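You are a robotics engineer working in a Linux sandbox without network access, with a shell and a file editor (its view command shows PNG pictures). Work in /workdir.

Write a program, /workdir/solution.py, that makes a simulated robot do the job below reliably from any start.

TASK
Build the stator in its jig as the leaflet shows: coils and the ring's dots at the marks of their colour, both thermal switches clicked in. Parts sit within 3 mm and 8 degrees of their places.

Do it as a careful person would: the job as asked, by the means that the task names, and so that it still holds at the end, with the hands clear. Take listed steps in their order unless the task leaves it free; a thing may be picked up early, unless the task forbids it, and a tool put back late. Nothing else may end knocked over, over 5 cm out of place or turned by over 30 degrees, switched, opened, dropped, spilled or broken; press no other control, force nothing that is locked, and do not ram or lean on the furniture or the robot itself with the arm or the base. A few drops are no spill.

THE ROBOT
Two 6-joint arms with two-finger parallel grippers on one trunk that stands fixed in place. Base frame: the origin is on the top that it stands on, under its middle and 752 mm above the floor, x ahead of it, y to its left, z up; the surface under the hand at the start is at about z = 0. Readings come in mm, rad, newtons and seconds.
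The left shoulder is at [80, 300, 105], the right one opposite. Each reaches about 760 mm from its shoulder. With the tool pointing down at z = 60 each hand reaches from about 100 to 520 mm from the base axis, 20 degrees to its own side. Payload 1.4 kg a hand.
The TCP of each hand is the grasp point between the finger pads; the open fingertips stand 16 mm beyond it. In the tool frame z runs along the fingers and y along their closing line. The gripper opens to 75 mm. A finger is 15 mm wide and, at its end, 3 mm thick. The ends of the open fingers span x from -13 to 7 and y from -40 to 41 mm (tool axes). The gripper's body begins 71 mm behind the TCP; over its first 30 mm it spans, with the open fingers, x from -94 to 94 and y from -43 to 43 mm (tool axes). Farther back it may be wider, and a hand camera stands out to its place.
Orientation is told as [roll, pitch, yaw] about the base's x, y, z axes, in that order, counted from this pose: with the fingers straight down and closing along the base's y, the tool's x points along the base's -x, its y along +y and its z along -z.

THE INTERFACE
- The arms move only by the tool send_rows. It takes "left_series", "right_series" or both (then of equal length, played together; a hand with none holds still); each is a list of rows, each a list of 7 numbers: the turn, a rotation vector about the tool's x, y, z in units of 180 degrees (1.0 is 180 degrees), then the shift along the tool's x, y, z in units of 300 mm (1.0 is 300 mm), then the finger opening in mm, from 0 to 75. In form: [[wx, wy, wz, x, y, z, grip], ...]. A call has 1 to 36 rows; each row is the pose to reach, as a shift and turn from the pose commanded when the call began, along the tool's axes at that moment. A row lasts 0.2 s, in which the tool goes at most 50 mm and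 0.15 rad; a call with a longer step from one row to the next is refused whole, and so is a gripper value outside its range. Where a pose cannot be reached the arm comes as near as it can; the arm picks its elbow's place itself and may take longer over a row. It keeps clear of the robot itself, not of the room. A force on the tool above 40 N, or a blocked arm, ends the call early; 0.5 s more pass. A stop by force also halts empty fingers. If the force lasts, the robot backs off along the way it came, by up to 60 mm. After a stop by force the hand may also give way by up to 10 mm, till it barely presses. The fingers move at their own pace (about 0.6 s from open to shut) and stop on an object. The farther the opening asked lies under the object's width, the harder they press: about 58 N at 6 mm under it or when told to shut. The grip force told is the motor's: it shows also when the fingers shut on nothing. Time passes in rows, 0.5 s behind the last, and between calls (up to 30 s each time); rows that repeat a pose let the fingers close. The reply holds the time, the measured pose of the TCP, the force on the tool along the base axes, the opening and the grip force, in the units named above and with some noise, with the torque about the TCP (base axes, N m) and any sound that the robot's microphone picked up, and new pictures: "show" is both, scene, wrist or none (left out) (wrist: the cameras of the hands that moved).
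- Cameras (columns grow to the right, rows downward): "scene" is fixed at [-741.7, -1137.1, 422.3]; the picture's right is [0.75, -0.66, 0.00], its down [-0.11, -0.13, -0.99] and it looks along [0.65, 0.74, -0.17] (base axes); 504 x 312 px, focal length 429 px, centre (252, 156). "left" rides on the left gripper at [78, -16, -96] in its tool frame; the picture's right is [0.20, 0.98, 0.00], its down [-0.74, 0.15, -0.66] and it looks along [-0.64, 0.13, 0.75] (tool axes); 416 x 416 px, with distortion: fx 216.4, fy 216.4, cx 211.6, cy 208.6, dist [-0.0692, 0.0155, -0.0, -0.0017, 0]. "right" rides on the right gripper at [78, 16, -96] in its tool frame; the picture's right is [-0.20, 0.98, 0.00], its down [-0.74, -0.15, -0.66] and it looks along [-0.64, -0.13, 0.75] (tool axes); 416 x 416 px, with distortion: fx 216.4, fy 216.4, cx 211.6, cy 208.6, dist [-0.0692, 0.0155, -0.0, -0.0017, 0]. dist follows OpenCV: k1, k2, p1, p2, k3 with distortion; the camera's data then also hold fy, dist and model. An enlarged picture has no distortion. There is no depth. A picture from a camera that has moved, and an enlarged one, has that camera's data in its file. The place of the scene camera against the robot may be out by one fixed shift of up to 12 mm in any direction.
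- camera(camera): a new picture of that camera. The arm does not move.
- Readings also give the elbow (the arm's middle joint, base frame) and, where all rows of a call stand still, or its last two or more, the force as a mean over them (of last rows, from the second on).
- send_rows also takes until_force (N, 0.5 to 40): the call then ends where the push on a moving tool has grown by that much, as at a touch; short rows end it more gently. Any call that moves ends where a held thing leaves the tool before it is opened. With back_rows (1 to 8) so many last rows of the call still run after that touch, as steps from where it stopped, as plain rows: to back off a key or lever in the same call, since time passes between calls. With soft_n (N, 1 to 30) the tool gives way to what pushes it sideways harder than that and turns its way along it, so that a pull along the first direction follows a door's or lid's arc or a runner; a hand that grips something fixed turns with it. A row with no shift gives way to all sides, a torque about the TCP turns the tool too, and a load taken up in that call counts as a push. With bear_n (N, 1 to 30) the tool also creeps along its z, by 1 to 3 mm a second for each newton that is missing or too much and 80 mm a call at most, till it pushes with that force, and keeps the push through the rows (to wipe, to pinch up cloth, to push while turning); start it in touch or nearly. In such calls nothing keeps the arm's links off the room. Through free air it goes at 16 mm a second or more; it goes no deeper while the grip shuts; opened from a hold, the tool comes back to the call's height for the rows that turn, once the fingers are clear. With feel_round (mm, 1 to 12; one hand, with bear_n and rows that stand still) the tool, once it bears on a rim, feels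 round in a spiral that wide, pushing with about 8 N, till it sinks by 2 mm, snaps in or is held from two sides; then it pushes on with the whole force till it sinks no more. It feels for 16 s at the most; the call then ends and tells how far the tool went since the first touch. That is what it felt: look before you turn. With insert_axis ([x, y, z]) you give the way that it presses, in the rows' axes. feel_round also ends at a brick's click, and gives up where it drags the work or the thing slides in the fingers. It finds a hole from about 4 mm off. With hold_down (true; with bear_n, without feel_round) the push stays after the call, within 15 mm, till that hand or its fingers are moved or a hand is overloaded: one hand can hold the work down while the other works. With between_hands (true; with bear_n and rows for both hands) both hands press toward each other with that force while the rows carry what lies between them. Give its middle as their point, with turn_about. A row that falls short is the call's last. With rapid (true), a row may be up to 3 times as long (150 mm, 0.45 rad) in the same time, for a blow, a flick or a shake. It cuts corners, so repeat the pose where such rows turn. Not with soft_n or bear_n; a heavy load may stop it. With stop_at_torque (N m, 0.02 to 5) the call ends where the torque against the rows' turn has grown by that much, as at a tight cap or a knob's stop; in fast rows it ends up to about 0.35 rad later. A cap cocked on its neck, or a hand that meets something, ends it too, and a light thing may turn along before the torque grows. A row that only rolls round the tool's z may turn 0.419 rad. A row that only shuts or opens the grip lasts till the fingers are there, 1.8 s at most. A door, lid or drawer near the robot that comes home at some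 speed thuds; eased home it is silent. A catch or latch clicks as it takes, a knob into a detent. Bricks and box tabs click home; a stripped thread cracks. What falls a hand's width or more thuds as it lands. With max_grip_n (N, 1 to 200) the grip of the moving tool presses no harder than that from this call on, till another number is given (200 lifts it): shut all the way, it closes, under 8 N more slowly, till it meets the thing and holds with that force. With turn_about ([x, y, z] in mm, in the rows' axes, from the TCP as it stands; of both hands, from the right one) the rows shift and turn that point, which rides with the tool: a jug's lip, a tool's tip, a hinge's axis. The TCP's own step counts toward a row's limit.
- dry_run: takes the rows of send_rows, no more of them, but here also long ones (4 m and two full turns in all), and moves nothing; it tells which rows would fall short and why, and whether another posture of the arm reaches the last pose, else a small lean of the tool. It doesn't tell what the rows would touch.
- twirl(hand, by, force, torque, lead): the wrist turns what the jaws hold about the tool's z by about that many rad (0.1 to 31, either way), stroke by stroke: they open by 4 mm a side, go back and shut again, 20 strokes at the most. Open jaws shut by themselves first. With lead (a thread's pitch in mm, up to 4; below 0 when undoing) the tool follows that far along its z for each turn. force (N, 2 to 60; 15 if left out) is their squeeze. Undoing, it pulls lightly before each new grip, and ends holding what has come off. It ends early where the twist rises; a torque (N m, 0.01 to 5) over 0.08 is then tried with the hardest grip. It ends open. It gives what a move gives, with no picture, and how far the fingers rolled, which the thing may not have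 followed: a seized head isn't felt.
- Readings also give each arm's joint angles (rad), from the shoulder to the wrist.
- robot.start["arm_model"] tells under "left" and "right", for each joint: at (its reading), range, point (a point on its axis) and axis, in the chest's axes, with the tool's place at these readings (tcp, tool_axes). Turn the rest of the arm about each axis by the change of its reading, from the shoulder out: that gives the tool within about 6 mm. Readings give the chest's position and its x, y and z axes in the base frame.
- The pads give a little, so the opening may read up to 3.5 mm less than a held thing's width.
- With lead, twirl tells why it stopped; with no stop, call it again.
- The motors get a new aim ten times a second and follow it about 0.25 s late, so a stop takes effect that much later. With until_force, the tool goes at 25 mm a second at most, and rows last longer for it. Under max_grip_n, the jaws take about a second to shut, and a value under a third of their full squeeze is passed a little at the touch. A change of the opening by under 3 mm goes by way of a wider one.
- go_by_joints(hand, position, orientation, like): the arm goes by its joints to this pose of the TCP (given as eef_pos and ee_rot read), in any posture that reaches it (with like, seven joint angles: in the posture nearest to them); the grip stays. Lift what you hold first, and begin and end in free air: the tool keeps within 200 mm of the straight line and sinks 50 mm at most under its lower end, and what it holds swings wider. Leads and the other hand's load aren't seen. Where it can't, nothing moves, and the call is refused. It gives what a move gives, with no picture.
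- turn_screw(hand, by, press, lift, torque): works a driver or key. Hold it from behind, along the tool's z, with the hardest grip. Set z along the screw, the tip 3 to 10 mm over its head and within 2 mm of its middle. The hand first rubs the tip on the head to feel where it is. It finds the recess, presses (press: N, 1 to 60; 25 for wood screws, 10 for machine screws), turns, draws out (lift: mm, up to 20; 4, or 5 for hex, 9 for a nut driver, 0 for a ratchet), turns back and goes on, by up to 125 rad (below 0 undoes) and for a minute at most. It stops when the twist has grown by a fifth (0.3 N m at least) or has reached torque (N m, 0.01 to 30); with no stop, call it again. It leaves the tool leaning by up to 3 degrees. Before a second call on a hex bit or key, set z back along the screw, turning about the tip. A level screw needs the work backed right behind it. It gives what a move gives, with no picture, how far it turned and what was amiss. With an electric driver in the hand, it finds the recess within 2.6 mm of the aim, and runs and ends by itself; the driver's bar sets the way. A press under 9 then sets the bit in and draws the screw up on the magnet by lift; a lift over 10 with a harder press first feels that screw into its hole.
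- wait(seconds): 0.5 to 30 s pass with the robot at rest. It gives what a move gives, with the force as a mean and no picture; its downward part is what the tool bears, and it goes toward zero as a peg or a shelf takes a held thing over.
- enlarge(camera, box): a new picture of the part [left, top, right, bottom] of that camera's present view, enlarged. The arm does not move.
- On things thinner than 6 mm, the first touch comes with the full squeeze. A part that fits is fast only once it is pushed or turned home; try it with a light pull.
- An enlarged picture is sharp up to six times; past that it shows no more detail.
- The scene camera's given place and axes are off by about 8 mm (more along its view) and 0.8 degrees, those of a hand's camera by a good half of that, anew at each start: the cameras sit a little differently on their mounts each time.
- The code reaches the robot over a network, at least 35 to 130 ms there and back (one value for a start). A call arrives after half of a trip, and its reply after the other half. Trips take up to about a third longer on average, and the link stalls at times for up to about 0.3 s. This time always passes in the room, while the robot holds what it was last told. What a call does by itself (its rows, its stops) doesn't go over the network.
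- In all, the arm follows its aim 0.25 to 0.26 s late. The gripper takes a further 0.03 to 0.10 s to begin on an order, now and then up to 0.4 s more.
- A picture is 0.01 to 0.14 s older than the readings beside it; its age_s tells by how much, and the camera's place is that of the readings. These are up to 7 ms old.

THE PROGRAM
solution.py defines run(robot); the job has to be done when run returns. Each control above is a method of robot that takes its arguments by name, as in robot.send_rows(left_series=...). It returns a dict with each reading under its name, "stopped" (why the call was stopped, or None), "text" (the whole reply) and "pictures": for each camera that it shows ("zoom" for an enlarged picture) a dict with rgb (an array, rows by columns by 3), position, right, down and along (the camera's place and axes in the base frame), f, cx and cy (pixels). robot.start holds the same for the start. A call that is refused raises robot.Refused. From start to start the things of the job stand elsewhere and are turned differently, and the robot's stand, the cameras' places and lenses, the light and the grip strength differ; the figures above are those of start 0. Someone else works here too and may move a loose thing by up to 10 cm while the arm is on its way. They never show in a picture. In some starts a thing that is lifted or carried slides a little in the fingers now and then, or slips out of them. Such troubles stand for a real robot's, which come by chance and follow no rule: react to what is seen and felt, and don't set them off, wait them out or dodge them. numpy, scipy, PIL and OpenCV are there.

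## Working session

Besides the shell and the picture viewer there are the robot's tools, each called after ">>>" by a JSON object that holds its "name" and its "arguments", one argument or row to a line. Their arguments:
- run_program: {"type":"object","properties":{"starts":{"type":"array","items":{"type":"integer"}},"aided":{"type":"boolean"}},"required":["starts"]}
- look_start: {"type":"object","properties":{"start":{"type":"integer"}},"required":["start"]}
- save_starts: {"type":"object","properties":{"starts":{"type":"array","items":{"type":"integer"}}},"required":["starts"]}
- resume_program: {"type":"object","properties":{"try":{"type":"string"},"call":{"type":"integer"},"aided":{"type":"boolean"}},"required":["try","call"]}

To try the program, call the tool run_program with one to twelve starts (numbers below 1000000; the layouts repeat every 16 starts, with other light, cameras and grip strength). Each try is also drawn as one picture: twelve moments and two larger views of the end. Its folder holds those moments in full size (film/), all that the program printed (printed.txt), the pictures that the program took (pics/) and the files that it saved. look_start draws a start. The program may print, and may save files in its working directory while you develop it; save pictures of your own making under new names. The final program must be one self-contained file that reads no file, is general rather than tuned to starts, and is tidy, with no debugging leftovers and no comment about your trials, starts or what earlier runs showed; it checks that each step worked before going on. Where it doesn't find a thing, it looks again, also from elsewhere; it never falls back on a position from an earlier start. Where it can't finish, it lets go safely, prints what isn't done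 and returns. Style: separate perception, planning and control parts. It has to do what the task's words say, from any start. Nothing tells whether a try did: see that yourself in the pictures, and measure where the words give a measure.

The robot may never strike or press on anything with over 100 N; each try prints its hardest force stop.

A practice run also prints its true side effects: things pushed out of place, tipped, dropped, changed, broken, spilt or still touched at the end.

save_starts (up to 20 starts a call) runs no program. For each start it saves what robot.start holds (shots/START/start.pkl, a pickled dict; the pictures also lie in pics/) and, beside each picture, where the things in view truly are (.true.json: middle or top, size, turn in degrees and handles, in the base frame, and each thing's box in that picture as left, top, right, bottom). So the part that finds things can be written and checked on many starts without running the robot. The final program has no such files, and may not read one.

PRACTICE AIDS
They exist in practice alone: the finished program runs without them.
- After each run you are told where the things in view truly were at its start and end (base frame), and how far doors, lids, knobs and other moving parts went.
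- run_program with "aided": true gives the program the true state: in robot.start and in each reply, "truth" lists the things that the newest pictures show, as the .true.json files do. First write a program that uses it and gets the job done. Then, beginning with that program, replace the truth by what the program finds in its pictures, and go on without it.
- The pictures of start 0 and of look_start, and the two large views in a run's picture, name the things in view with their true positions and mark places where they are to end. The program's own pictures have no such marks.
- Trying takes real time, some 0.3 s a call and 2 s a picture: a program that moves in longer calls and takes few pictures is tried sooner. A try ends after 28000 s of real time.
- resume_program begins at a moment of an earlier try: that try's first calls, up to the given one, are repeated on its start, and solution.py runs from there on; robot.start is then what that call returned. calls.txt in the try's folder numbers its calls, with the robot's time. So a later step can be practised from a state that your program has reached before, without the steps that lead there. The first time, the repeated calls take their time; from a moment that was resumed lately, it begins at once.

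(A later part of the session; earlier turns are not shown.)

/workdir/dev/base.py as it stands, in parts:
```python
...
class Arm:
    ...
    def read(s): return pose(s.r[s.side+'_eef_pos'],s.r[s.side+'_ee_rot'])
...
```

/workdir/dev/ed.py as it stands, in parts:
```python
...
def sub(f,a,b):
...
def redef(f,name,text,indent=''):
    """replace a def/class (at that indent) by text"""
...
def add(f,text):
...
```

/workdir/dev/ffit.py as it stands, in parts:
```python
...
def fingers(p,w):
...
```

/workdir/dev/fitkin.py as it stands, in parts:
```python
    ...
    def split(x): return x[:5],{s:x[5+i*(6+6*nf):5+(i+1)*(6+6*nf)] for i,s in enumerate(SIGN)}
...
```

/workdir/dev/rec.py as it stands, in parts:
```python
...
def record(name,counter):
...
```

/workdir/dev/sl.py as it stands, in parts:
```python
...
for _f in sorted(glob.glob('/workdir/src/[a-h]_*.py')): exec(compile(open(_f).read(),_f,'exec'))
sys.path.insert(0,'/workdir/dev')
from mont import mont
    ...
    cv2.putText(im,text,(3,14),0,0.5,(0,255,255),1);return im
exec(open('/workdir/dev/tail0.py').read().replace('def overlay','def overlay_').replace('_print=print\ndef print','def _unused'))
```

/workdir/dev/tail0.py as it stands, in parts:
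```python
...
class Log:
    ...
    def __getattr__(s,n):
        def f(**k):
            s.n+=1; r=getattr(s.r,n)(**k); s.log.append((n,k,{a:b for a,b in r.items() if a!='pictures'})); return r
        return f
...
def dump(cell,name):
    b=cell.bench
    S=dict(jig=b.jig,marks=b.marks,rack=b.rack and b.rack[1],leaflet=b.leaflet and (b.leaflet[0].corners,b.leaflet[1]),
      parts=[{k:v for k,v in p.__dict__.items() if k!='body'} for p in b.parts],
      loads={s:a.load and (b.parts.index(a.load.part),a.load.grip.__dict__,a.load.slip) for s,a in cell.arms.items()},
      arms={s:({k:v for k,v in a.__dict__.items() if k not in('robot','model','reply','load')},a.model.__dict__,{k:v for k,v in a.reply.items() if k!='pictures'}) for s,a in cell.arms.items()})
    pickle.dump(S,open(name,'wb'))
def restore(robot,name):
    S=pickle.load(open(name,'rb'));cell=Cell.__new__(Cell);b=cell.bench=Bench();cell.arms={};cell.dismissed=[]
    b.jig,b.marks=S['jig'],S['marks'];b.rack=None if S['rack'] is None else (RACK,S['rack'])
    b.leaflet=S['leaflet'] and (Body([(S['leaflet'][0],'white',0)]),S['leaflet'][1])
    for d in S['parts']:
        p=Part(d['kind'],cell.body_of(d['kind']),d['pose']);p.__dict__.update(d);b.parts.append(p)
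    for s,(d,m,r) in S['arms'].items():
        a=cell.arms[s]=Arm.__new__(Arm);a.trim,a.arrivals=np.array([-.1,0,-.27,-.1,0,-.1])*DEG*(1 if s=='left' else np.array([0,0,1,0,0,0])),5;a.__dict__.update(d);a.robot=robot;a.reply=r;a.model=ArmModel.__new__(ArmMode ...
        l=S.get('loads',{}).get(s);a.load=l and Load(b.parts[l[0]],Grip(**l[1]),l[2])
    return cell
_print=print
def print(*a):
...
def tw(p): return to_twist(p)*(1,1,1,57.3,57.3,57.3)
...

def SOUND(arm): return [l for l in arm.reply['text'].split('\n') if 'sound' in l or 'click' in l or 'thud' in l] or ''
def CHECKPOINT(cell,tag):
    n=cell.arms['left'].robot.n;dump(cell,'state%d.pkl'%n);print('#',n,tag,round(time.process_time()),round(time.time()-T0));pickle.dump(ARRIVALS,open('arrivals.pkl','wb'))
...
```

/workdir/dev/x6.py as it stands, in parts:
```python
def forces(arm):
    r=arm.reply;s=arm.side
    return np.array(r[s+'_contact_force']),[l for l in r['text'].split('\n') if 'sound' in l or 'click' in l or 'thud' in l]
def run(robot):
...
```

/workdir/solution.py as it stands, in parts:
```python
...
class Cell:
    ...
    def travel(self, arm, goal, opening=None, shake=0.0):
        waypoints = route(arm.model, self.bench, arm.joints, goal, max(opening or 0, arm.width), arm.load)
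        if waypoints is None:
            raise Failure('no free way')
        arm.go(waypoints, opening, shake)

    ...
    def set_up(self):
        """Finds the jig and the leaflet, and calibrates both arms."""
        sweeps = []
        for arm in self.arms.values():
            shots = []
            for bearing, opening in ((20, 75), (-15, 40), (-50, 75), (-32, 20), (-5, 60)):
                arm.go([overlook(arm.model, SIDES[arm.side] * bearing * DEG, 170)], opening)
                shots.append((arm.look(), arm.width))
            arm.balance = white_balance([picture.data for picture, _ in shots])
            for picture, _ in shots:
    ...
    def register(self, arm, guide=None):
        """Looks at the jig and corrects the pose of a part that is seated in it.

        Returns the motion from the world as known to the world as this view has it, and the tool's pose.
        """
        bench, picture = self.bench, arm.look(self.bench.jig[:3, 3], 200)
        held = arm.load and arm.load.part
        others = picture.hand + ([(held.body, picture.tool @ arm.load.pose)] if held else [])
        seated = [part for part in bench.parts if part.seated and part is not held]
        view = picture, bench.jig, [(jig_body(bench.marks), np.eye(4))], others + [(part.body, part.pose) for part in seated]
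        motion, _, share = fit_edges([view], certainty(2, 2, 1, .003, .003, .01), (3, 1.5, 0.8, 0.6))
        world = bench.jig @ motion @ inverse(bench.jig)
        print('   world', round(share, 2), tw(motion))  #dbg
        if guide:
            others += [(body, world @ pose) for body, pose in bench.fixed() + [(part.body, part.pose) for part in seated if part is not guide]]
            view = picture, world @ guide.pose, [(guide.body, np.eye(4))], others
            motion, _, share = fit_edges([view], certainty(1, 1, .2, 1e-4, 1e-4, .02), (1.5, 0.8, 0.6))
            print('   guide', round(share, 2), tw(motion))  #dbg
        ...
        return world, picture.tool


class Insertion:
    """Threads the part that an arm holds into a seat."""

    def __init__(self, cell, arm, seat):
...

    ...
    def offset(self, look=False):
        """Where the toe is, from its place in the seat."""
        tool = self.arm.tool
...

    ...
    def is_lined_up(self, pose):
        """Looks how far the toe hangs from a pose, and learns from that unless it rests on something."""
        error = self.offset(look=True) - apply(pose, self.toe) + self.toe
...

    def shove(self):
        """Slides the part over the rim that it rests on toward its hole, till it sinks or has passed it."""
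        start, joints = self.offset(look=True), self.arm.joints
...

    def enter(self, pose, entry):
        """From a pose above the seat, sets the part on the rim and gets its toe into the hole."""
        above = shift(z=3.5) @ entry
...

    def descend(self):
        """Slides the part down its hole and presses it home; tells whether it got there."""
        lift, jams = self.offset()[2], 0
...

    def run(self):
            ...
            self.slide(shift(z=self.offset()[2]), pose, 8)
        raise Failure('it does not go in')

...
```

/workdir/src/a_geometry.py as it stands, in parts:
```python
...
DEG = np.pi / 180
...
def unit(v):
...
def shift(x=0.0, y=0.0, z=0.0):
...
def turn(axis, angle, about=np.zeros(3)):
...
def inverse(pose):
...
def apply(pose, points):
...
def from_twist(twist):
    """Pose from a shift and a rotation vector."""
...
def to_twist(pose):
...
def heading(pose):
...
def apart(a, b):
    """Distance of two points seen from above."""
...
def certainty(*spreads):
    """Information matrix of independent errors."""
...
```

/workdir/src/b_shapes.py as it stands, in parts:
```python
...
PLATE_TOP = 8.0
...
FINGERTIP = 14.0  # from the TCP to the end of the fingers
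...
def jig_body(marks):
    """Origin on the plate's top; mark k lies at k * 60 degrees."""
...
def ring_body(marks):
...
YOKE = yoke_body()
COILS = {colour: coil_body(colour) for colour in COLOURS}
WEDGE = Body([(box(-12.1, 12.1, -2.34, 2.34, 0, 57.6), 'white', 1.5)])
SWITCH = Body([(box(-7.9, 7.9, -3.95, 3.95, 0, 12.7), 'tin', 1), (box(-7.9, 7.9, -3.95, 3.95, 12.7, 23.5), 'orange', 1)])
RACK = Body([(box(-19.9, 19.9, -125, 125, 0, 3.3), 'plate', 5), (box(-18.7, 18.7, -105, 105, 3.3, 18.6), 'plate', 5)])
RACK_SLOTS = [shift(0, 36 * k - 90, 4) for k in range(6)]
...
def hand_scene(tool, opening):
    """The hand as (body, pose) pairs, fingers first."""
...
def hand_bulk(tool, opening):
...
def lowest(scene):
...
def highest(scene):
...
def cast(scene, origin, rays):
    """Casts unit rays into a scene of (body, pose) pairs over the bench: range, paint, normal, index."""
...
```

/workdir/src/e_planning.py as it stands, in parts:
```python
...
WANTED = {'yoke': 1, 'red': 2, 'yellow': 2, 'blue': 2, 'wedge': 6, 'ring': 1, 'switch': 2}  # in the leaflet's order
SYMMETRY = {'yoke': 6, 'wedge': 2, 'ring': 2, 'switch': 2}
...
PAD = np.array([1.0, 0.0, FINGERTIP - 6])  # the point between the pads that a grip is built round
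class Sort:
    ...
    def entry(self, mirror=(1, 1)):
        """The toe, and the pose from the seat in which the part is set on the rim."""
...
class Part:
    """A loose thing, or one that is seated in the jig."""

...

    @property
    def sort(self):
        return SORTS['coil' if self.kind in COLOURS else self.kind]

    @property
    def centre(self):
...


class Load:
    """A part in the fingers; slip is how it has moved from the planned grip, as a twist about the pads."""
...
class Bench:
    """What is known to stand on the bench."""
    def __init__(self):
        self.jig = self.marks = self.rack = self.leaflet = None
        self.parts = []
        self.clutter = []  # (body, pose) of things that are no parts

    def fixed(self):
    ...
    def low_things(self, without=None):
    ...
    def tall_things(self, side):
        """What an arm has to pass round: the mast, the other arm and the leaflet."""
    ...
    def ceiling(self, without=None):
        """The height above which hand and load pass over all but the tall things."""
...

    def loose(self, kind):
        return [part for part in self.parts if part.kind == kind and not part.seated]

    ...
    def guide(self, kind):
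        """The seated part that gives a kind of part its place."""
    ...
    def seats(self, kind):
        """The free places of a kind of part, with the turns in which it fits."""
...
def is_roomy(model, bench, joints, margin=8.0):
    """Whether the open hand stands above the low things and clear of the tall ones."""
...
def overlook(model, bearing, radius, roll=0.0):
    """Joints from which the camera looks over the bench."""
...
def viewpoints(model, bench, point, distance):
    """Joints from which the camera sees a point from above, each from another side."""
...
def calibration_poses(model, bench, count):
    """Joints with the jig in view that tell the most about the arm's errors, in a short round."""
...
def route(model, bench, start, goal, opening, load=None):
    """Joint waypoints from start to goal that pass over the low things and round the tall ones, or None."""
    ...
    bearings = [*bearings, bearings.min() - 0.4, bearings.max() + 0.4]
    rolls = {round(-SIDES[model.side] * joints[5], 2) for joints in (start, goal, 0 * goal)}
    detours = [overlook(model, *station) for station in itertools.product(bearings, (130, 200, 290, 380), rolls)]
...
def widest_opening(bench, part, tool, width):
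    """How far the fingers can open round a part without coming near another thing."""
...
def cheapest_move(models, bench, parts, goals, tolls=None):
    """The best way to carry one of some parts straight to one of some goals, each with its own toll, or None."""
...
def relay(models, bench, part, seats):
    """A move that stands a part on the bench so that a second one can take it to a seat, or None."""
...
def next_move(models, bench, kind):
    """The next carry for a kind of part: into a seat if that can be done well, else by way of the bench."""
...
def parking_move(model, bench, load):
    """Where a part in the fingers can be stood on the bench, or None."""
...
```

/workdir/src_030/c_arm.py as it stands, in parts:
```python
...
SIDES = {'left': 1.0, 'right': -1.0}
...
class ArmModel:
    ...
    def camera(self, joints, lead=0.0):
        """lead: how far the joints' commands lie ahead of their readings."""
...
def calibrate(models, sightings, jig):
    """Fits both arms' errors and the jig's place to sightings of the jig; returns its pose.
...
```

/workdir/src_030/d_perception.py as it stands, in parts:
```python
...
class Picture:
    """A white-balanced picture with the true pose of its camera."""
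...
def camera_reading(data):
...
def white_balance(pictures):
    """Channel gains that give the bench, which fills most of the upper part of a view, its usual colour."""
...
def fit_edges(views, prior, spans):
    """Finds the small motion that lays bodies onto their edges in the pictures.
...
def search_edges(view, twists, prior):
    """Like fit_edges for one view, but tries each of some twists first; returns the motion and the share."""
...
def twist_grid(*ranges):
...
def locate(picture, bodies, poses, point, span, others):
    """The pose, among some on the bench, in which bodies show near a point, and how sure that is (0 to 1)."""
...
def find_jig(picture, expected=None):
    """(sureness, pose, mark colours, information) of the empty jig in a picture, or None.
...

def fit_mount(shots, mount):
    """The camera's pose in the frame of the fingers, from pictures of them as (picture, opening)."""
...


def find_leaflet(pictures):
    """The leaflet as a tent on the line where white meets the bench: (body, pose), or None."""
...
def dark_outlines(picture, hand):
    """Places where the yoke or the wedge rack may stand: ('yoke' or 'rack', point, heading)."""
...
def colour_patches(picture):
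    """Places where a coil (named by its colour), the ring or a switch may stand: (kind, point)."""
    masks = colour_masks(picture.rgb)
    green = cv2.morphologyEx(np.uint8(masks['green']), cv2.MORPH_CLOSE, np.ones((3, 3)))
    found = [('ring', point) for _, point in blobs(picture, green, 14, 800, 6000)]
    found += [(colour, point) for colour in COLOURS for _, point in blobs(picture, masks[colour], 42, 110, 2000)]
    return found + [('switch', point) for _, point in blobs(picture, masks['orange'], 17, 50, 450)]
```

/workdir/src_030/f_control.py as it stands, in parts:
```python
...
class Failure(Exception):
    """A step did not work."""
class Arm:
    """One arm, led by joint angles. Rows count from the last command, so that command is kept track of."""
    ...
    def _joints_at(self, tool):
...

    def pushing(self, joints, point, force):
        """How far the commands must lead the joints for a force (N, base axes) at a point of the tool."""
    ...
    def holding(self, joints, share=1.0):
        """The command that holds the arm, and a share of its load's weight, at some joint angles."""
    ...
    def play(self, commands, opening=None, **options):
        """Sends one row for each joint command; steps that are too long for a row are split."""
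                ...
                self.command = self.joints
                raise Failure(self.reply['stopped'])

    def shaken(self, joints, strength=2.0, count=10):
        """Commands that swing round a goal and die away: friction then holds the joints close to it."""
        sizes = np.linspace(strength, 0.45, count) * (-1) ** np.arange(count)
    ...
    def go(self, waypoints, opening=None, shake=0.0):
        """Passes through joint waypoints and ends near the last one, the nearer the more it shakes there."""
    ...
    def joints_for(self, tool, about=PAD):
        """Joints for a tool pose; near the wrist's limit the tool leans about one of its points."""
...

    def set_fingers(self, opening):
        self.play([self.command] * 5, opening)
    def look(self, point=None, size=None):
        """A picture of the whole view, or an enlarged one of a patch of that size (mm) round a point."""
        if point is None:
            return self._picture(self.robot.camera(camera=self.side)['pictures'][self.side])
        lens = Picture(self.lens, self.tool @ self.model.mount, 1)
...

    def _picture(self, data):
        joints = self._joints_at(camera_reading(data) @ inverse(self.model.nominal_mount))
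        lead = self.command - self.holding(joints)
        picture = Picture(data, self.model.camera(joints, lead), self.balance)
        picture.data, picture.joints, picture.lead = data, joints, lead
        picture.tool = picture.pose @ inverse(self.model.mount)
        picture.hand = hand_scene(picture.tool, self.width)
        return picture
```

```bash
cd /workdir && python3 - <<'E'
import sys;sys.path.insert(0,'/workdir/dev')
from ed import *
sub('e_planning.py',"round(-SIDES[model.side] * joints[5], 2)","round(SIDES[model.side] * joints[5], 2)")
f='f_control.py'
sub(f,"""                raise Failure(self.reply['stopped'])
""","""                raise Failure(self.reply['stopped'])
            if self.load and self.is_empty:
                raise Failure('it has left the fingers')
""")
sub(f,"""    def pushing(self""","""    @property
    def is_empty(self):
        return self.width < 1.5

    def pushing(self""")
sub(f,"""    def set_fingers(self, opening):""","""    def rise(self, height):
        \"\"\"Goes straight up, with care over the first stretch.\"\"\"
        start = self.tool
        self.slide(start, shift(z=12) @ start, 4)
        self.go([self.joints_for(shift(z=z) @ start) for z in np.linspace(18, height, 3)])

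    def set_fingers(self, opening):""")
E
cat > src/g_job.py <<'E'
# ======================================================================================
# The job
# ======================================================================================

SLIPS = twist_grid(np.arange(-7, 7.1), 0, np.arange(-5, 10.1), 0, np.arange(-15, 15.1, 1.5) * DEG, 0)
NUDGES = twist_grid(np.arange(-6, 6.1), np.arange(-6, 6.1), 0, 0, 0, np.arange(-6, 6.1, 2) * DEG)
LIFTS = twist_grid(0, 0, np.arange(-1, 20, 0.5), 0, 0, 0)


def standing_poses(kind):
    period = 360 / SYMMETRY.get(kind, 1)
    return [turn(Z, angle * DEG) for angle in np.arange(0, period, 7.5 if kind == 'yoke' else 12)]


class Cell:
    """The robot at its bench: moves the arms about and keeps the picture of the bench up to date."""

    def __init__(self, robot):
        self.arms = {side: Arm(robot, side) for side in SIDES}
        self.bench = Bench()
        self.busy = set(SIDES)  # the arms that are not parked

    @property
    def models(self):
        return {side: arm.model for side, arm in self.arms.items()}

    def body_of(self, kind):
        return {'yoke': YOKE, 'wedge': WEDGE, 'switch': SWITCH, 'ring': ring_body(self.bench.marks), **COILS}[kind]

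    def travel(self, arm, goal, opening=None, shake=0.0):
        """Takes an arm to some joint angles, once the other one is out of the way."""
        for side in self.busy - {arm.side}:
            self.park(self.arms[side])
        self.busy.add(arm.side)
        self._follow_route(arm, goal, opening, shake)

    def park(self, arm):
        self._follow_route(arm, overlook(arm.model, SIDES[arm.side] * 90 * DEG, 150))
        self.busy.discard(arm.side)

    def _follow_route(self, arm, goal, opening=None, shake=0.0):
        waypoints = route(arm.model, self.bench, arm.joints, goal, max(opening or 0, arm.width), arm.load)
        if waypoints is None:
            raise Failure('no free way')
        arm.go(waypoints, opening, shake)

    def set_up(self):
        """Finds the jig and the leaflet, and calibrates both arms."""
        bench, sweep, sightings = self.bench, [], []

        def repose():
            for arm, picture in sweep:
                arm.pose_picture(picture)
            return [picture for _, picture in sweep]

        def sight(arm, picture):
            found = find_jig(picture, (bench.jig, bench.marks))
            if found:
                sightings.append((arm.side, picture.joints, picture.lead, inverse(picture.pose) @ found[1], found[3]))
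                bench.jig = calibrate(self.models, sightings, bench.jig)

        for arm in self.arms.values():
            pictures = []
            for bearing, opening in ((-5, 75), (-50, 40), (-32, 75), (-15, 20), (20, 60)):
                arm.go([overlook(arm.model, SIDES[arm.side] * bearing * DEG, 170)], opening)
                pictures.append(arm.look())
            arm.balance = white_balance([picture.data for picture in pictures])
            for picture in pictures:
                picture.rgb *= arm.balance
            arm.model.mount = fit_mount(pictures, arm.model.mount)
            sweep += [(arm, picture) for picture in pictures]
        bench.leaflet = find_leaflet(repose())
        finds = [find_jig(picture) for picture in repose()]
        for radius, arm, bearing in itertools.product((300, 400), self.arms.values(), (-50, -25, 0, 25)):
            joints = overlook(arm.model, SIDES[arm.side] * bearing * DEG, radius)
            if not any(finds) and is_roomy(arm.model, bench, joints, 25):
                self.travel(arm, joints, 75)
                sweep.append((arm, arm.look()))
                finds.append(find_jig(sweep[-1][1]))
        if not any(finds):
            raise Failure('the jig is nowhere to be seen')
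        _, pose, bench.marks, _ = max(filter(None, finds), key=lambda entry: entry[0])
        bench.jig = shift(pose[0, 3], pose[1, 3], PLATE_TOP) @ turn(Z, heading(pose))
        for arm, picture in sweep:
            repose()
            sight(arm, picture)
        bench.leaflet = find_leaflet(repose())
        for arm in self.arms.values():
            for joints in calibration_poses(arm.model, bench, 10):
                self.travel(arm, joints, 75)
                sight(arm, arm.look(bench.jig[:3, 3], 230))
        bench.leaflet = find_leaflet(repose())
        print('jig', bench.jig[:3, 3], heading(bench.jig) / DEG, [s[0][0] for s in sightings], bench.leaflet and bench.leaflet[1][:3, 3])  #dbg

    def missing(self):
        return [kind for kind, count in WANTED.items() if sum(part.kind == kind for part in self.bench.parts) < count]

    def identify(self, arm, kind, point, angle):
        """Looks for a kind of thing near a point: its pose, and how sure that is."""
        if kind == 'rack':
            bodies, size = [(RACK, np.eye(4))] + [(WEDGE, slot) for slot in RACK_SLOTS], 340
            poses, span = [turn(Z, angle + k * 2.5 * DEG) for k in range(-3, 4)], 45
        else:
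            bodies, size = [(self.body_of(kind), np.eye(4))], 2 * self.body_of(kind).radius + 50
            poses, span = standing_poses(kind), 25
        picture = arm.look(point, size)
        pose, sureness = locate(picture, bodies, poses, point, span, picture.hand + self.bench.low_things())
        print(kind, point, pose[:3, 3], round(heading(pose) / DEG), round(sureness, 2))  #dbg
        return pose, sureness

    def take_stock(self, arm):
        """Identifies what shows in the arm's view and is not known yet; goes nearer to what is doubtful."""
        bench, picture, doubts = self.bench, arm.look(), []

        def is_news(kind, point):
            known = bench.low_things() + bench.tall_things(arm.side) + picture.hand
            return ((bench.rack is None if kind == 'rack' else kind in self.missing())
                    and cast(known, picture.eye, unit(point - picture.eye)[None])[3][0] < 0
                    and all(apart(point, part.centre) > 25 for part in bench.parts))

        def note(kind, pose):
            if kind == 'rack':
                bench.rack = RACK, pose
                bench.parts += [Part('wedge', WEDGE, pose @ slot) for slot in RACK_SLOTS]
            else:
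                bench.parts.append(Part(kind, self.body_of(kind), pose))

        for kind, point, angle in colour_patches(picture) + list(dark_outlines(picture, picture.hand)):
            if is_news(kind, point):
                pose, sureness = self.identify(arm, kind, point, angle)
                if sureness > (0.85 if kind == 'rack' else 0.55):
                    note(kind, pose)
                elif sureness > 0.25:
                    doubts.append((kind, point, pose, sureness))
        for kind, point, pose, sureness in doubts:
            if is_news(kind, point):
                place = np.r_[pose[:2, 3], point[2]]
                for joints in itertools.islice(viewpoints(arm.model, bench, place, 300 if kind == 'rack' else 220), 1):
                    self.travel(arm, joints, 75)
                    pose, sureness = self.identify(arm, kind, place, heading(pose))
                if sureness > 0.47:
                    note(kind, pose)

    def survey(self, kinds):
        """Looks over the bench, first near and then far, till no part of some kinds is missing."""
        rounds = [[(-5, 170), (35, 170), (35, 330), (0, 330), (-35, 330), (-45, 170), (-80, 170)],
                  [(75, 170), (120, 150), (-120, 130), (-160, 130), (-65, 300), (-20, 430), (15, 430)]]
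        for stations in rounds:
            for arm in sorted(self.arms.values(), key=lambda arm: arm.side not in self.busy):
                for bearing, radius in stations:
                    joints = overlook(arm.model, SIDES[arm.side] * bearing * DEG, radius)
                    if set(kinds) & set(self.missing()) and is_roomy(arm.model, self.bench, joints):
                        self.travel(arm, joints, 75)
                        self.take_stock(arm)

    def search(self, kind, point):
        """Looks for a part that has gone astray, first round the point where it was last."""
        for arm in sorted(self.arms.values(), key=lambda arm: arm.side not in self.busy):
            for joints in itertools.islice(viewpoints(arm.model, self.bench, point * (1, 1, 0), 300), 3):
                if kind in self.missing():
                    self.travel(arm, joints, 75)
                    self.take_stock(arm)
        self.survey([kind])

    def inspect(self, arm, part):
        """Corrects the pose of a loose part in the arm's view; tells whether it was there."""
        picture, origin = arm.look(part.centre, 2 * part.body.radius + 30), shift(*part.centre)
        view = picture, origin, [(part.body, inverse(origin) @ part.pose)], picture.hand + self.bench.low_things(part)
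        motion, share = search_edges(view, NUDGES, certainty(2.5, 2.5, 1.2, .007, .007, .04))
        print(' inspect', round(share, 2), tw(motion))  #dbg
        if share > 0.55:
            part.pose = origin @ motion @ inverse(origin) @ part.pose
        return share > 0.55

    def find_again(self, arm, part):
        """Makes sure of a loose part's pose; one that is not there is struck off."""
        if self.inspect(arm, part):
            return
        picture = arm.look(part.centre, 2 * part.body.radius + 50)
        poses = [turn(Z, angle * DEG) @ part.pose for angle in range(0, 360, 12)]
        pose, sureness = locate(picture, [(part.body, np.eye(4))], poses, part.centre, 17, picture.hand + self.bench.low_things(part))
        print(' again', round(sureness, 2), tw(inverse(part.pose) @ pose))  #dbg
        if sureness < 0.5:
            self.bench.strike_off(part)
            raise Failure('it is not where it was')
        part.pose = pose
        raise Failure('it has shifted')

    def check_hold(self, arm):
        """Measures how the part lies in the fingers."""
        load = arm.load
        load.slip = load.slip * (1, 0, 1, 0, 1, 0)
        picture = arm.look(apply(arm.tool @ load.pose, load.part.body.centre), 2 * load.part.body.radius + 25)
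        view = (picture, picture.tool @ shift(*PAD), [(load.part.body, shift(*-PAD) @ load.pose)],
                picture.hand + self.bench.low_things(load.part))
        motion, share = search_edges(view, SLIPS, certainty(1.5, 0.4, 1, .008, .03, .008))
        if share > 0.45:
            load.slip = to_twist(motion @ from_twist(load.slip))
        print(' hold', round(share, 2), tw(from_twist(load.slip)), 'width', arm.width)  #dbg

    def register(self, arm, guide=None):
        """Looks at the jig and corrects the pose of a part that is seated in it.

        Returns the motion from the world as known to the world as this view has it, and the tool's pose.
        """
        bench, picture = self.bench, arm.look(self.bench.jig[:3, 3], 200)
        held = arm.load and arm.load.part
        others = picture.hand + ([(held.body, picture.tool @ arm.load.pose)] if held else [])
        seated = [part for part in bench.parts if part.seated]
        view = picture, bench.jig, [(jig_body(bench.marks), np.eye(4))], others + [(part.body, part.pose) for part in seated]
        motion, _, share = fit_edges([view], certainty(2, 2, 1, .003, .003, .01), (3, 1.5, 0.8, 0.6))
        world = bench.jig @ motion @ inverse(bench.jig)
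        print('   world', round(share, 2), tw(motion))  #dbg
        if guide:
            others += [(body, world @ pose) for body, pose in bench.fixed() + [(part.body, part.pose) for part in seated if part is not guide]]
            view = picture, world @ guide.pose, [(guide.body, np.eye(4))], others
            motion, _, share = fit_edges([view], certainty(1, 1, .2, 1e-4, 1e-4, .02), (1.5, 0.8, 0.6))
            print('   guide', round(share, 2), tw(motion))  #dbg
            if share < 0.35:
                raise Failure(f'the {guide.kind} is not in its place')
            guide.pose = guide.pose @ shift(motion[0, 3], motion[1, 3]) @ turn(Z, heading(motion))
        return world, picture.tool

    def seat_error(self, arm, part):
        """How a part in the arm's view sits, as a twist from its seat; None if it does not show there."""
        world, _ = self.register(arm)
        picture = arm.look(part.centre, 2 * part.body.radius + 30)
        others = picture.hand + [(body, world @ pose) for body, pose in self.bench.low_things(part)]
        motion, share = search_edges((picture, world @ part.pose, [(part.body, np.eye(4))], others), LIFTS,
                                     certainty(.5, .5, 3, .01, .01, .02))
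        print(' seated', round(share, 2), tw(motion))  #dbg
        return to_twist(motion) if share > 0.45 else None

    def pick(self, arm, part, grip):
        """Grips a part and lifts it a little."""
        opening = grip.width + 12
        above = max(8, highest([(part.body, part.pose)]) + 10 - lowest(hand_bulk(part.pose @ grip.tool, opening)))
        self.travel(arm, arm.joints_for(shift(z=above + 10) @ part.pose @ grip.tool), opening)
        self.find_again(arm, part)
        arm.go([arm.joints_for(shift(z=above) @ part.pose @ grip.tool)], shake=2)
        self.find_again(arm, part)
        arm.slide(shift(z=above) @ part.pose @ grip.tool, part.pose @ grip.tool, 5)
        aim = np.zeros(3)
        for tries_left in (2, 1, 0):
            self.inspect(arm, part)
            slip = to_twist(inverse(arm.tool @ shift(*PAD)) @ part.pose @ grip.tool @ shift(*PAD))
            print(' at grip', tw(from_twist(slip)))  #dbg
            if (abs(slip[:3]) < (3, 2.5, 2.2)).all() or not tries_left:
                break
            aim += 0.6 * slip[:3]
            arm.go([arm.joints_for(part.pose @ grip.tool @ shift(*aim))], shake=1.3)
        arm.set_fingers(0)
        if arm.is_empty or abs(arm.width - grip.width) > 3.5:
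            arm.set_fingers(opening)
            raise Failure('no grip')
        start, arm.load = arm.tool, Load(part, grip, slip)
        part.seated = False
        arm.go([arm.joints_for(shift(z=z) @ start) for z in (0, 0, 5, 10, 15, 20, 30)])
        self.check_hold(arm)

    def let_go(self, arm, pose):
        """Opens the fingers round a part that has been brought to a pose, and draws back."""
        part, width = arm.load.part, arm.load.grip.width
        part.pose, arm.load = pose, None
        arm.play([arm.joints] * 2)
        arm.set_fingers(widest_opening(self.bench, part, arm.tool, width))
        arm.rise(30)

    def put_down(self, arm, goal):
        """Stands the part in the fingers on the bench."""
        load = arm.load

        def tool_at(lift):
            return shift(z=lift) @ goal @ inverse(load.pose)

        self.travel(arm, arm.joints_for(tool_at(25)), shake=1.6)
        self.check_hold(arm)
        foot = load.pose[:3, 3]
        arm.slide(tool_at(25), tool_at(1), 5, foot)
        arm.bear(arm.joints_for(tool_at(0), foot), foot, [-force * Z for force in (0, 1, 2, 3, 3, 3, 3)], 0.5)
        self.let_go(arm, goal)

    def tamp(self, arm, part, grip):
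        """Presses on a seated part with the shut fingers."""
        top = min(highest([(part.body, part.pose)]), apply(part.pose @ grip.tool, PAD)[2] + 9)
        tool = shift(z=top - lowest(hand_scene(part.pose @ grip.tool, 0)[:2])) @ part.pose @ grip.tool
        arm.go([arm.joints_for(shift(z=22) @ tool)], 0, 1.6)
        world, _ = self.register(arm)
        arm.slide(shift(z=22) @ world @ tool, shift(z=1) @ world @ tool, 4)
        arm.bear(arm.joints_for(world @ tool), FINGERTIP * Z, [-1.3 * part.sort.push * share * Z for share in PRESS], 0.5)
        arm.go([arm.joints_for(shift(z=z) @ tool) for z in (0, 5, 12, 22)], 30)


PRESS = (.3, .6, 1, 1, 1, 1, 1, 1, 1)


class Insertion:
    """Threads the part that an arm holds into a seat."""

    def __init__(self, cell, arm, seat):
        self.cell, self.arm, self.sort = cell, arm, arm.load.part.sort
        self.guide = cell.bench.guide(arm.load.part.kind)
        self.from_guide = inverse(self.guide.pose) @ seat if self.guide else seat
        self.seat, self.toe = seat, np.zeros(3)
        self.aim, self.sightings = np.zeros(3), (1.2 / (0.3 + 0.25 * self.sort.weight)) ** 2

    @property
    def place(self):
        """The seat in the world as known."""
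        return self.guide.pose @ self.from_guide if self.guide else self.from_guide

    def tool_at(self, pose):
        return self.seat @ shift(*self.aim) @ pose @ inverse(self.arm.load.pose)

    def joints_at(self, pose):
        return self.arm.joints_for(self.tool_at(pose), apply(self.arm.load.pose, self.toe))

    def slide(self, start, goal, pace):
        self.arm.slide(self.tool_at(start), self.tool_at(goal), pace, apply(self.arm.load.pose, self.toe))

    def offset(self, look=False):
        """Where the toe is, from its place in the seat."""
        tool = self.arm.tool
        if look:
            world, tool = self.cell.register(self.arm, self.guide)
            self.seat = world @ self.place
        pose = inverse(self.seat) @ tool @ self.arm.load.pose
        print('  offset', look, apply(pose, self.toe) - self.toe, tw(pose)[3:], self.arm.reply[self.arm.side + '_contact_force'])  #dbg
        return apply(pose, self.toe) - self.toe

    def bear(self, joints, forces, dither=0.0):
        self.arm.bear(joints, apply(self.arm.load.pose, self.toe), np.array(forces) @ self.seat[:3, :3].T, dither)

    def is_lined_up(self, pose):
        """Looks how far the toe hangs from a pose, and learns from that unless it rests on something."""
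        error = self.offset(look=True) - apply(pose, self.toe) + self.toe
        if error[2] < 3:
            self.sightings += 1
            self.aim -= np.clip(error, -5, 5) / self.sightings
        return error[2] >= 3 or np.hypot(*error[:2]) < 1.8

    def shove(self):
        """Slides the part over the rim that it rests on toward its hole, till it sinks or has passed it."""
        start, joints = self.offset(look=True), self.arm.joints
        way = unit(-start * (1, 1, 0))
        for force in np.arange(1.0, 4.7, 0.4):
            self.bear(joints, [(force - less) * way - 5 * Z for less in (0.3, 0.2, 0.1, 0, 0)], 0.7)
            now = self.offset()
            if now[2] < start[2] - 1.8 or now @ way > 1.2 + 0.6 * force:
                break

    def enter(self, pose, entry):
        """From a pose above the seat, sets the part on the rim and gets its toe into the hole."""
        above = shift(z=3.5) @ entry
        self.slide(pose, above, 6)
        for _ in range(2):
            if self.is_lined_up(above):
                break
            self.arm.go([self.joints_at(above)], shake=1.6)
        self.bear(self.joints_at(entry), [-force * Z for force in (0, 1, 2, 3, 4, 4)])
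        if self.offset()[2] > self.sort.rim - 2:
            self.shove()

    def descend(self):
        """Slides the part down its hole and presses it home; tells whether it got there."""
        lift, jams = self.offset()[2], 0
        while jams < 2:
            goal = max(0.0, lift - 14)
            self.slide(shift(z=lift), shift(z=goal), 4)
            if goal == 0:
                self.bear(self.joints_at(np.eye(4)), [-self.sort.push * share * Z for share in PRESS], 0.8)
            lift = self.offset()[2]
            if goal == 0 and lift < max(2.5, self.sort.rim / 8):
                return True
            if lift > goal + 3.5 or goal == 0:
                jams += 1
                if jams < 2:
                    self.shove()
                    lift = self.offset()[2]
        return False

    def run(self):
        """Leaves the part in its seat."""
        cell, arm, part = self.cell, self.arm, self.arm.load.part
        pose = shift(z=max(cell.bench.ceiling(part) - self.seat[2, 3] - 6, self.sort.rim + 6))
        cell.travel(arm, self.joints_at(pose), shake=1.6)
        for mirror in ((1, 1), (1, -1)) * 3:
            self.toe, entry = self.sort.entry(mirror)
            self.is_lined_up(pose)
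            cell.check_hold(arm)
            self.enter(pose, entry)
            if self.descend():
                part.seated = True
                return cell.let_go(arm, self.place)
            self.slide(shift(z=self.offset()[2]), pose, 8)
        raise Failure('it does not go in')


def confirm(cell, arm, part, grip):
    """Looks whether a part sits in its seat, and presses it down if it stands proud."""
    error = cell.seat_error(arm, part)
    for joints in itertools.islice(viewpoints(arm.model, cell.bench, part.centre, 170), 3):
        if error is None:
            cell.travel(arm, joints, 75)
            error = cell.seat_error(arm, part)
    if error is not None and error[2] > 2:
        cell.tamp(arm, part, grip)
        error = cell.seat_error(arm, part)
    if error is None:
        cell.bench.strike_off(part)
        raise Failure('it is not in its seat')
    if np.linalg.norm(error[:3]) > 3:
        part.pose, part.seated = part.pose @ from_twist(error), False
        raise Failure('it does not sit right')


def free_hand(cell, arm):
    """After a mishap, leaves an arm with empty fingers above the bench."""
    if arm.load and arm.is_empty:
        arm.load.part.pose = arm.tool @ arm.load.pose
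        cell.bench.strike_off(arm.load.part)
        arm.load = None
    if arm.load:
        goal = parking_move(arm.model, cell.bench, arm.load)
        if goal is None:
            raise Failure('no room to put it down')
        cell.put_down(arm, goal)


def fit_one(cell, kind):
    """Gets one more part of a kind into the jig."""
    bench = cell.bench
    for _ in range(8):
        try:
            for arm in cell.arms.values():
                free_hand(cell, arm)
            if kind in cell.missing():
                cell.search(kind, bench.last_loss)
            move = bench.loose(kind) and next_move(cell.models, bench, kind)
            if not move:
                break
            arm = cell.arms[move.side]
            print('==', kind, move.side, move.cost, move.is_final, move.part.pose[:3, 3], arm.robot.n)  #dbg
            cell.pick(arm, move.part, move.grip)
            if move.is_final:
                Insertion(cell, arm, move.goal).run()
                confirm(cell, arm, move.part, move.grip)
                CHECKPOINT(cell, 'done ' + kind)  #dbg
                return
            cell.put_down(arm, move.goal)
        except Failure as failure:
            print(f'{kind}: {failure}')
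            MISHAP(cell, kind, failure)  #dbg
    raise Failure(f'a {kind} could not be found, reached or fitted')


def build(robot):
    cell = Cell(robot)
    try:
        cell.set_up()
        cell.survey(WANTED)
        CHECKPOINT(cell, 'survey ' + str(cell.missing()))  #dbg
        for kind, count in WANTED.items():
            for _ in range(count):
                fit_one(cell, kind)
    except Failure as failure:
        MISHAP(cell, 'END', failure)  #dbg
    for side in list(cell.busy):
        cell.park(cell.arms[side])
E
python3 - <<'E'
import sys;sys.path.insert(0,'/workdir/dev')
from ed import *
f='f_control.py'
redef(f,'_picture','''
    def _picture(self, data):
        picture = Picture(data, np.eye(4), self.balance)
        picture.data, picture.opening = data, self.width
        picture.joints = self._joints_at(camera_reading(data) @ inverse(self.model.nominal_mount))
        picture.lead = self.command - self.holding(picture.joints)
        return self.pose_picture(picture)

    def pose_picture(self, picture):
        """Gives one of this arm's pictures the poses of the camera and the hand, by the present model."""
        picture.pose = self.model.camera(picture.joints, picture.lead)
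        picture.eye, picture.tool = picture.pose[:3, 3], picture.pose @ inverse(self.model.mount)
        picture.hand = hand_scene(picture.tool, picture.opening)
        return picture
''','    ')
f='d_perception.py'
redef(f,'fit_mount','''
def fit_mount(pictures, mount):
    """The camera's pose in the frame of the fingers, from pictures of them."""
    views = [(picture, picture.pose @ inverse(mount), hand_scene(np.eye(4), picture.opening), []) for picture in pictures]
    motion, _, _ = fit_edges(views, certainty(5, 5, 5, .006, .006, .006), (10, 8, 6, 4, 3, 2, 1.2, 0.8, 0.8))
    return inverse(motion) @ mount
''')
sub(f,'may stand: (kind, point)."""','may stand: (kind, point, no heading)."""')
sub(f,"[('ring', point) for","[('ring', point, None) for");sub(f,"[(colour, point) for","[(colour, point, None) for");sub(f,"[('switch', point) for","[('switch', point, None) for")
f='e_planning.py'
sub(f,"""    def loose(self, kind):""","""    def strike_off(self, part):
        \"\"\"Forgets a part that is no longer where it was believed to be.\"\"\"
        self.parts.remove(part)
        self.last_loss = part.centre

    def loose(self, kind):""")
sub(f,"self.jig = self.marks = self.rack = self.leaflet = None","self.jig = self.marks = self.rack = self.leaflet = None\n        self.last_loss = np.array([300.0, 0, 0])")
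E
python3 - <<'E'
p='/workdir/dev/tail0.py';s=open(p).read()
s=s.replace("s.log.append((n,k,{a:b for a,b in r.items() if a!='pictures'})); return r","""extra=[l for l in r['text'].split('\\n') if not l.startswith(('t:','left','right','chest'))] if n in('send_rows','go_by_joints','wait') else []
            if extra: print('TEXT',s.n,extra,[q for q in r if q not in s.start and 'joints allow' not in q])
            return r""")
s=s.replace("cell.dismissed=[]","cell.busy=S.get('busy',set(SIDES))").replace("S=dict(jig=b.jig,","S=dict(busy=cell.busy,jig=b.jig,")
s=s[:s.index('def SOUND')]+s[s.index('def CHECKPOINT'):]+'''
def MISHAP(cell,kind,f):
    n=cell.arms['left'].robot.n;dump(cell,'state%d.pkl'%n);_print(n,kind,str(f)[:90],[(s[0],a.tool[:3,3].round()) for s,a in cell.arms.items() if s in cell.busy])
'''
open(p,'w').write(s)
E
cat > dev/x8.py <<'E'
import traceback
def run(robot):
    robot=Log(robot)
    for n in ('locate','search_edges','fit_edges'): record(n,lambda:robot.n)
    try: build(robot)
    except Exception as e:
        print(traceback.format_exc());_print('CRASH',robot.n,repr(e)[:200])
E
./mk.sh dev/x8.py
cat > /tmp/a.py <<'E'
exec(open('/workdir/dev/sl.py').read())
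cell=restore(None,'/workdir/runs/030_start1/state197.pkl')
b=cell.bench;models=cell.models
t=time.time();m=next_move(models,b,'yellow');print(time.time()-t,m.side,m.cost,m.grip.cost,m.part.pose[:3,3])
m=cheapest_move(models,b,b.loose('yellow'),b.seats('yellow'))
model=models[m.side];load=Load(m.part,m.grip,np.zeros(6))
a=model.joints(shift(z=30)@m.part.pose@m.grip.tool);g=model.joints(shift(z=60)@m.goal@m.grip.tool)
t=time.time();print(np.array(route(model,b,a,g,12,load))/DEG,time.time()-t)
t=time.time();m=relay(models,b,m.part,b.seats('yellow'));print(time.time()-t,m.side,m.cost,m.goal[:3,3],heading(m.goal)/DEG)
t=time.time();print(parking_move(model,b,load),time.time()-t)
for s in SIDES: print(np.array(list(viewpoints(models[s],b,b.jig[:3,3],300)))/DEG)
E
python3 /tmp/a.py
```

```text
0.7471239566802979 right 1.5297239885014038 0.0 [126.21  59.38  -0.83]
[[ 73.65  16.01  86.56  75.33  89.36 112.87]
 [ 73.58  16.31  80.5   81.13  89.36 112.8 ]
 [ 73.57  16.43  79.21  82.31  89.35 112.78]
 [ 38.8   12.41  78.96  85.3   89.72   2.57]
 [ 61.08   8.62  89.17  80.5   89.8  -86.34]
 [ 61.13   8.42  93.04  76.81  89.81 -86.3 ]] 2.7031705379486084
3.542423963546753 right 2.108052097352658 [140. -60.   0.] 45.0
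[[  0.87  -0.5    0.   140.  ]
 [  0.5    0.87   0.   -60.  ]
 [  0.     0.     1.     0.  ]
 [  0.     0.     0.     1.  ]] 0.2931175231933594
[[ 58.52  21.77  65.26  81.51  89.56  -0.1 ]
 [ 59.51  29.65  65.19  77.05  97.75  46.12]
 [ 56.6   30.08  64.6   77.54  81.31 -47.37]]
[[ 47.81  19.82  78.2   80.47  89.64   2.36]
 [ 52.83  17.32  81.46  79.68  89.74 -38.46]
 [ 42.89  16.91  82.17  79.38  89.58  43.27]
 [ 55.57  10.78  89.65  77.93  89.85 -81.56]
 [ 40.42  10.2   90.6   77.58  89.59  86.65]]
```

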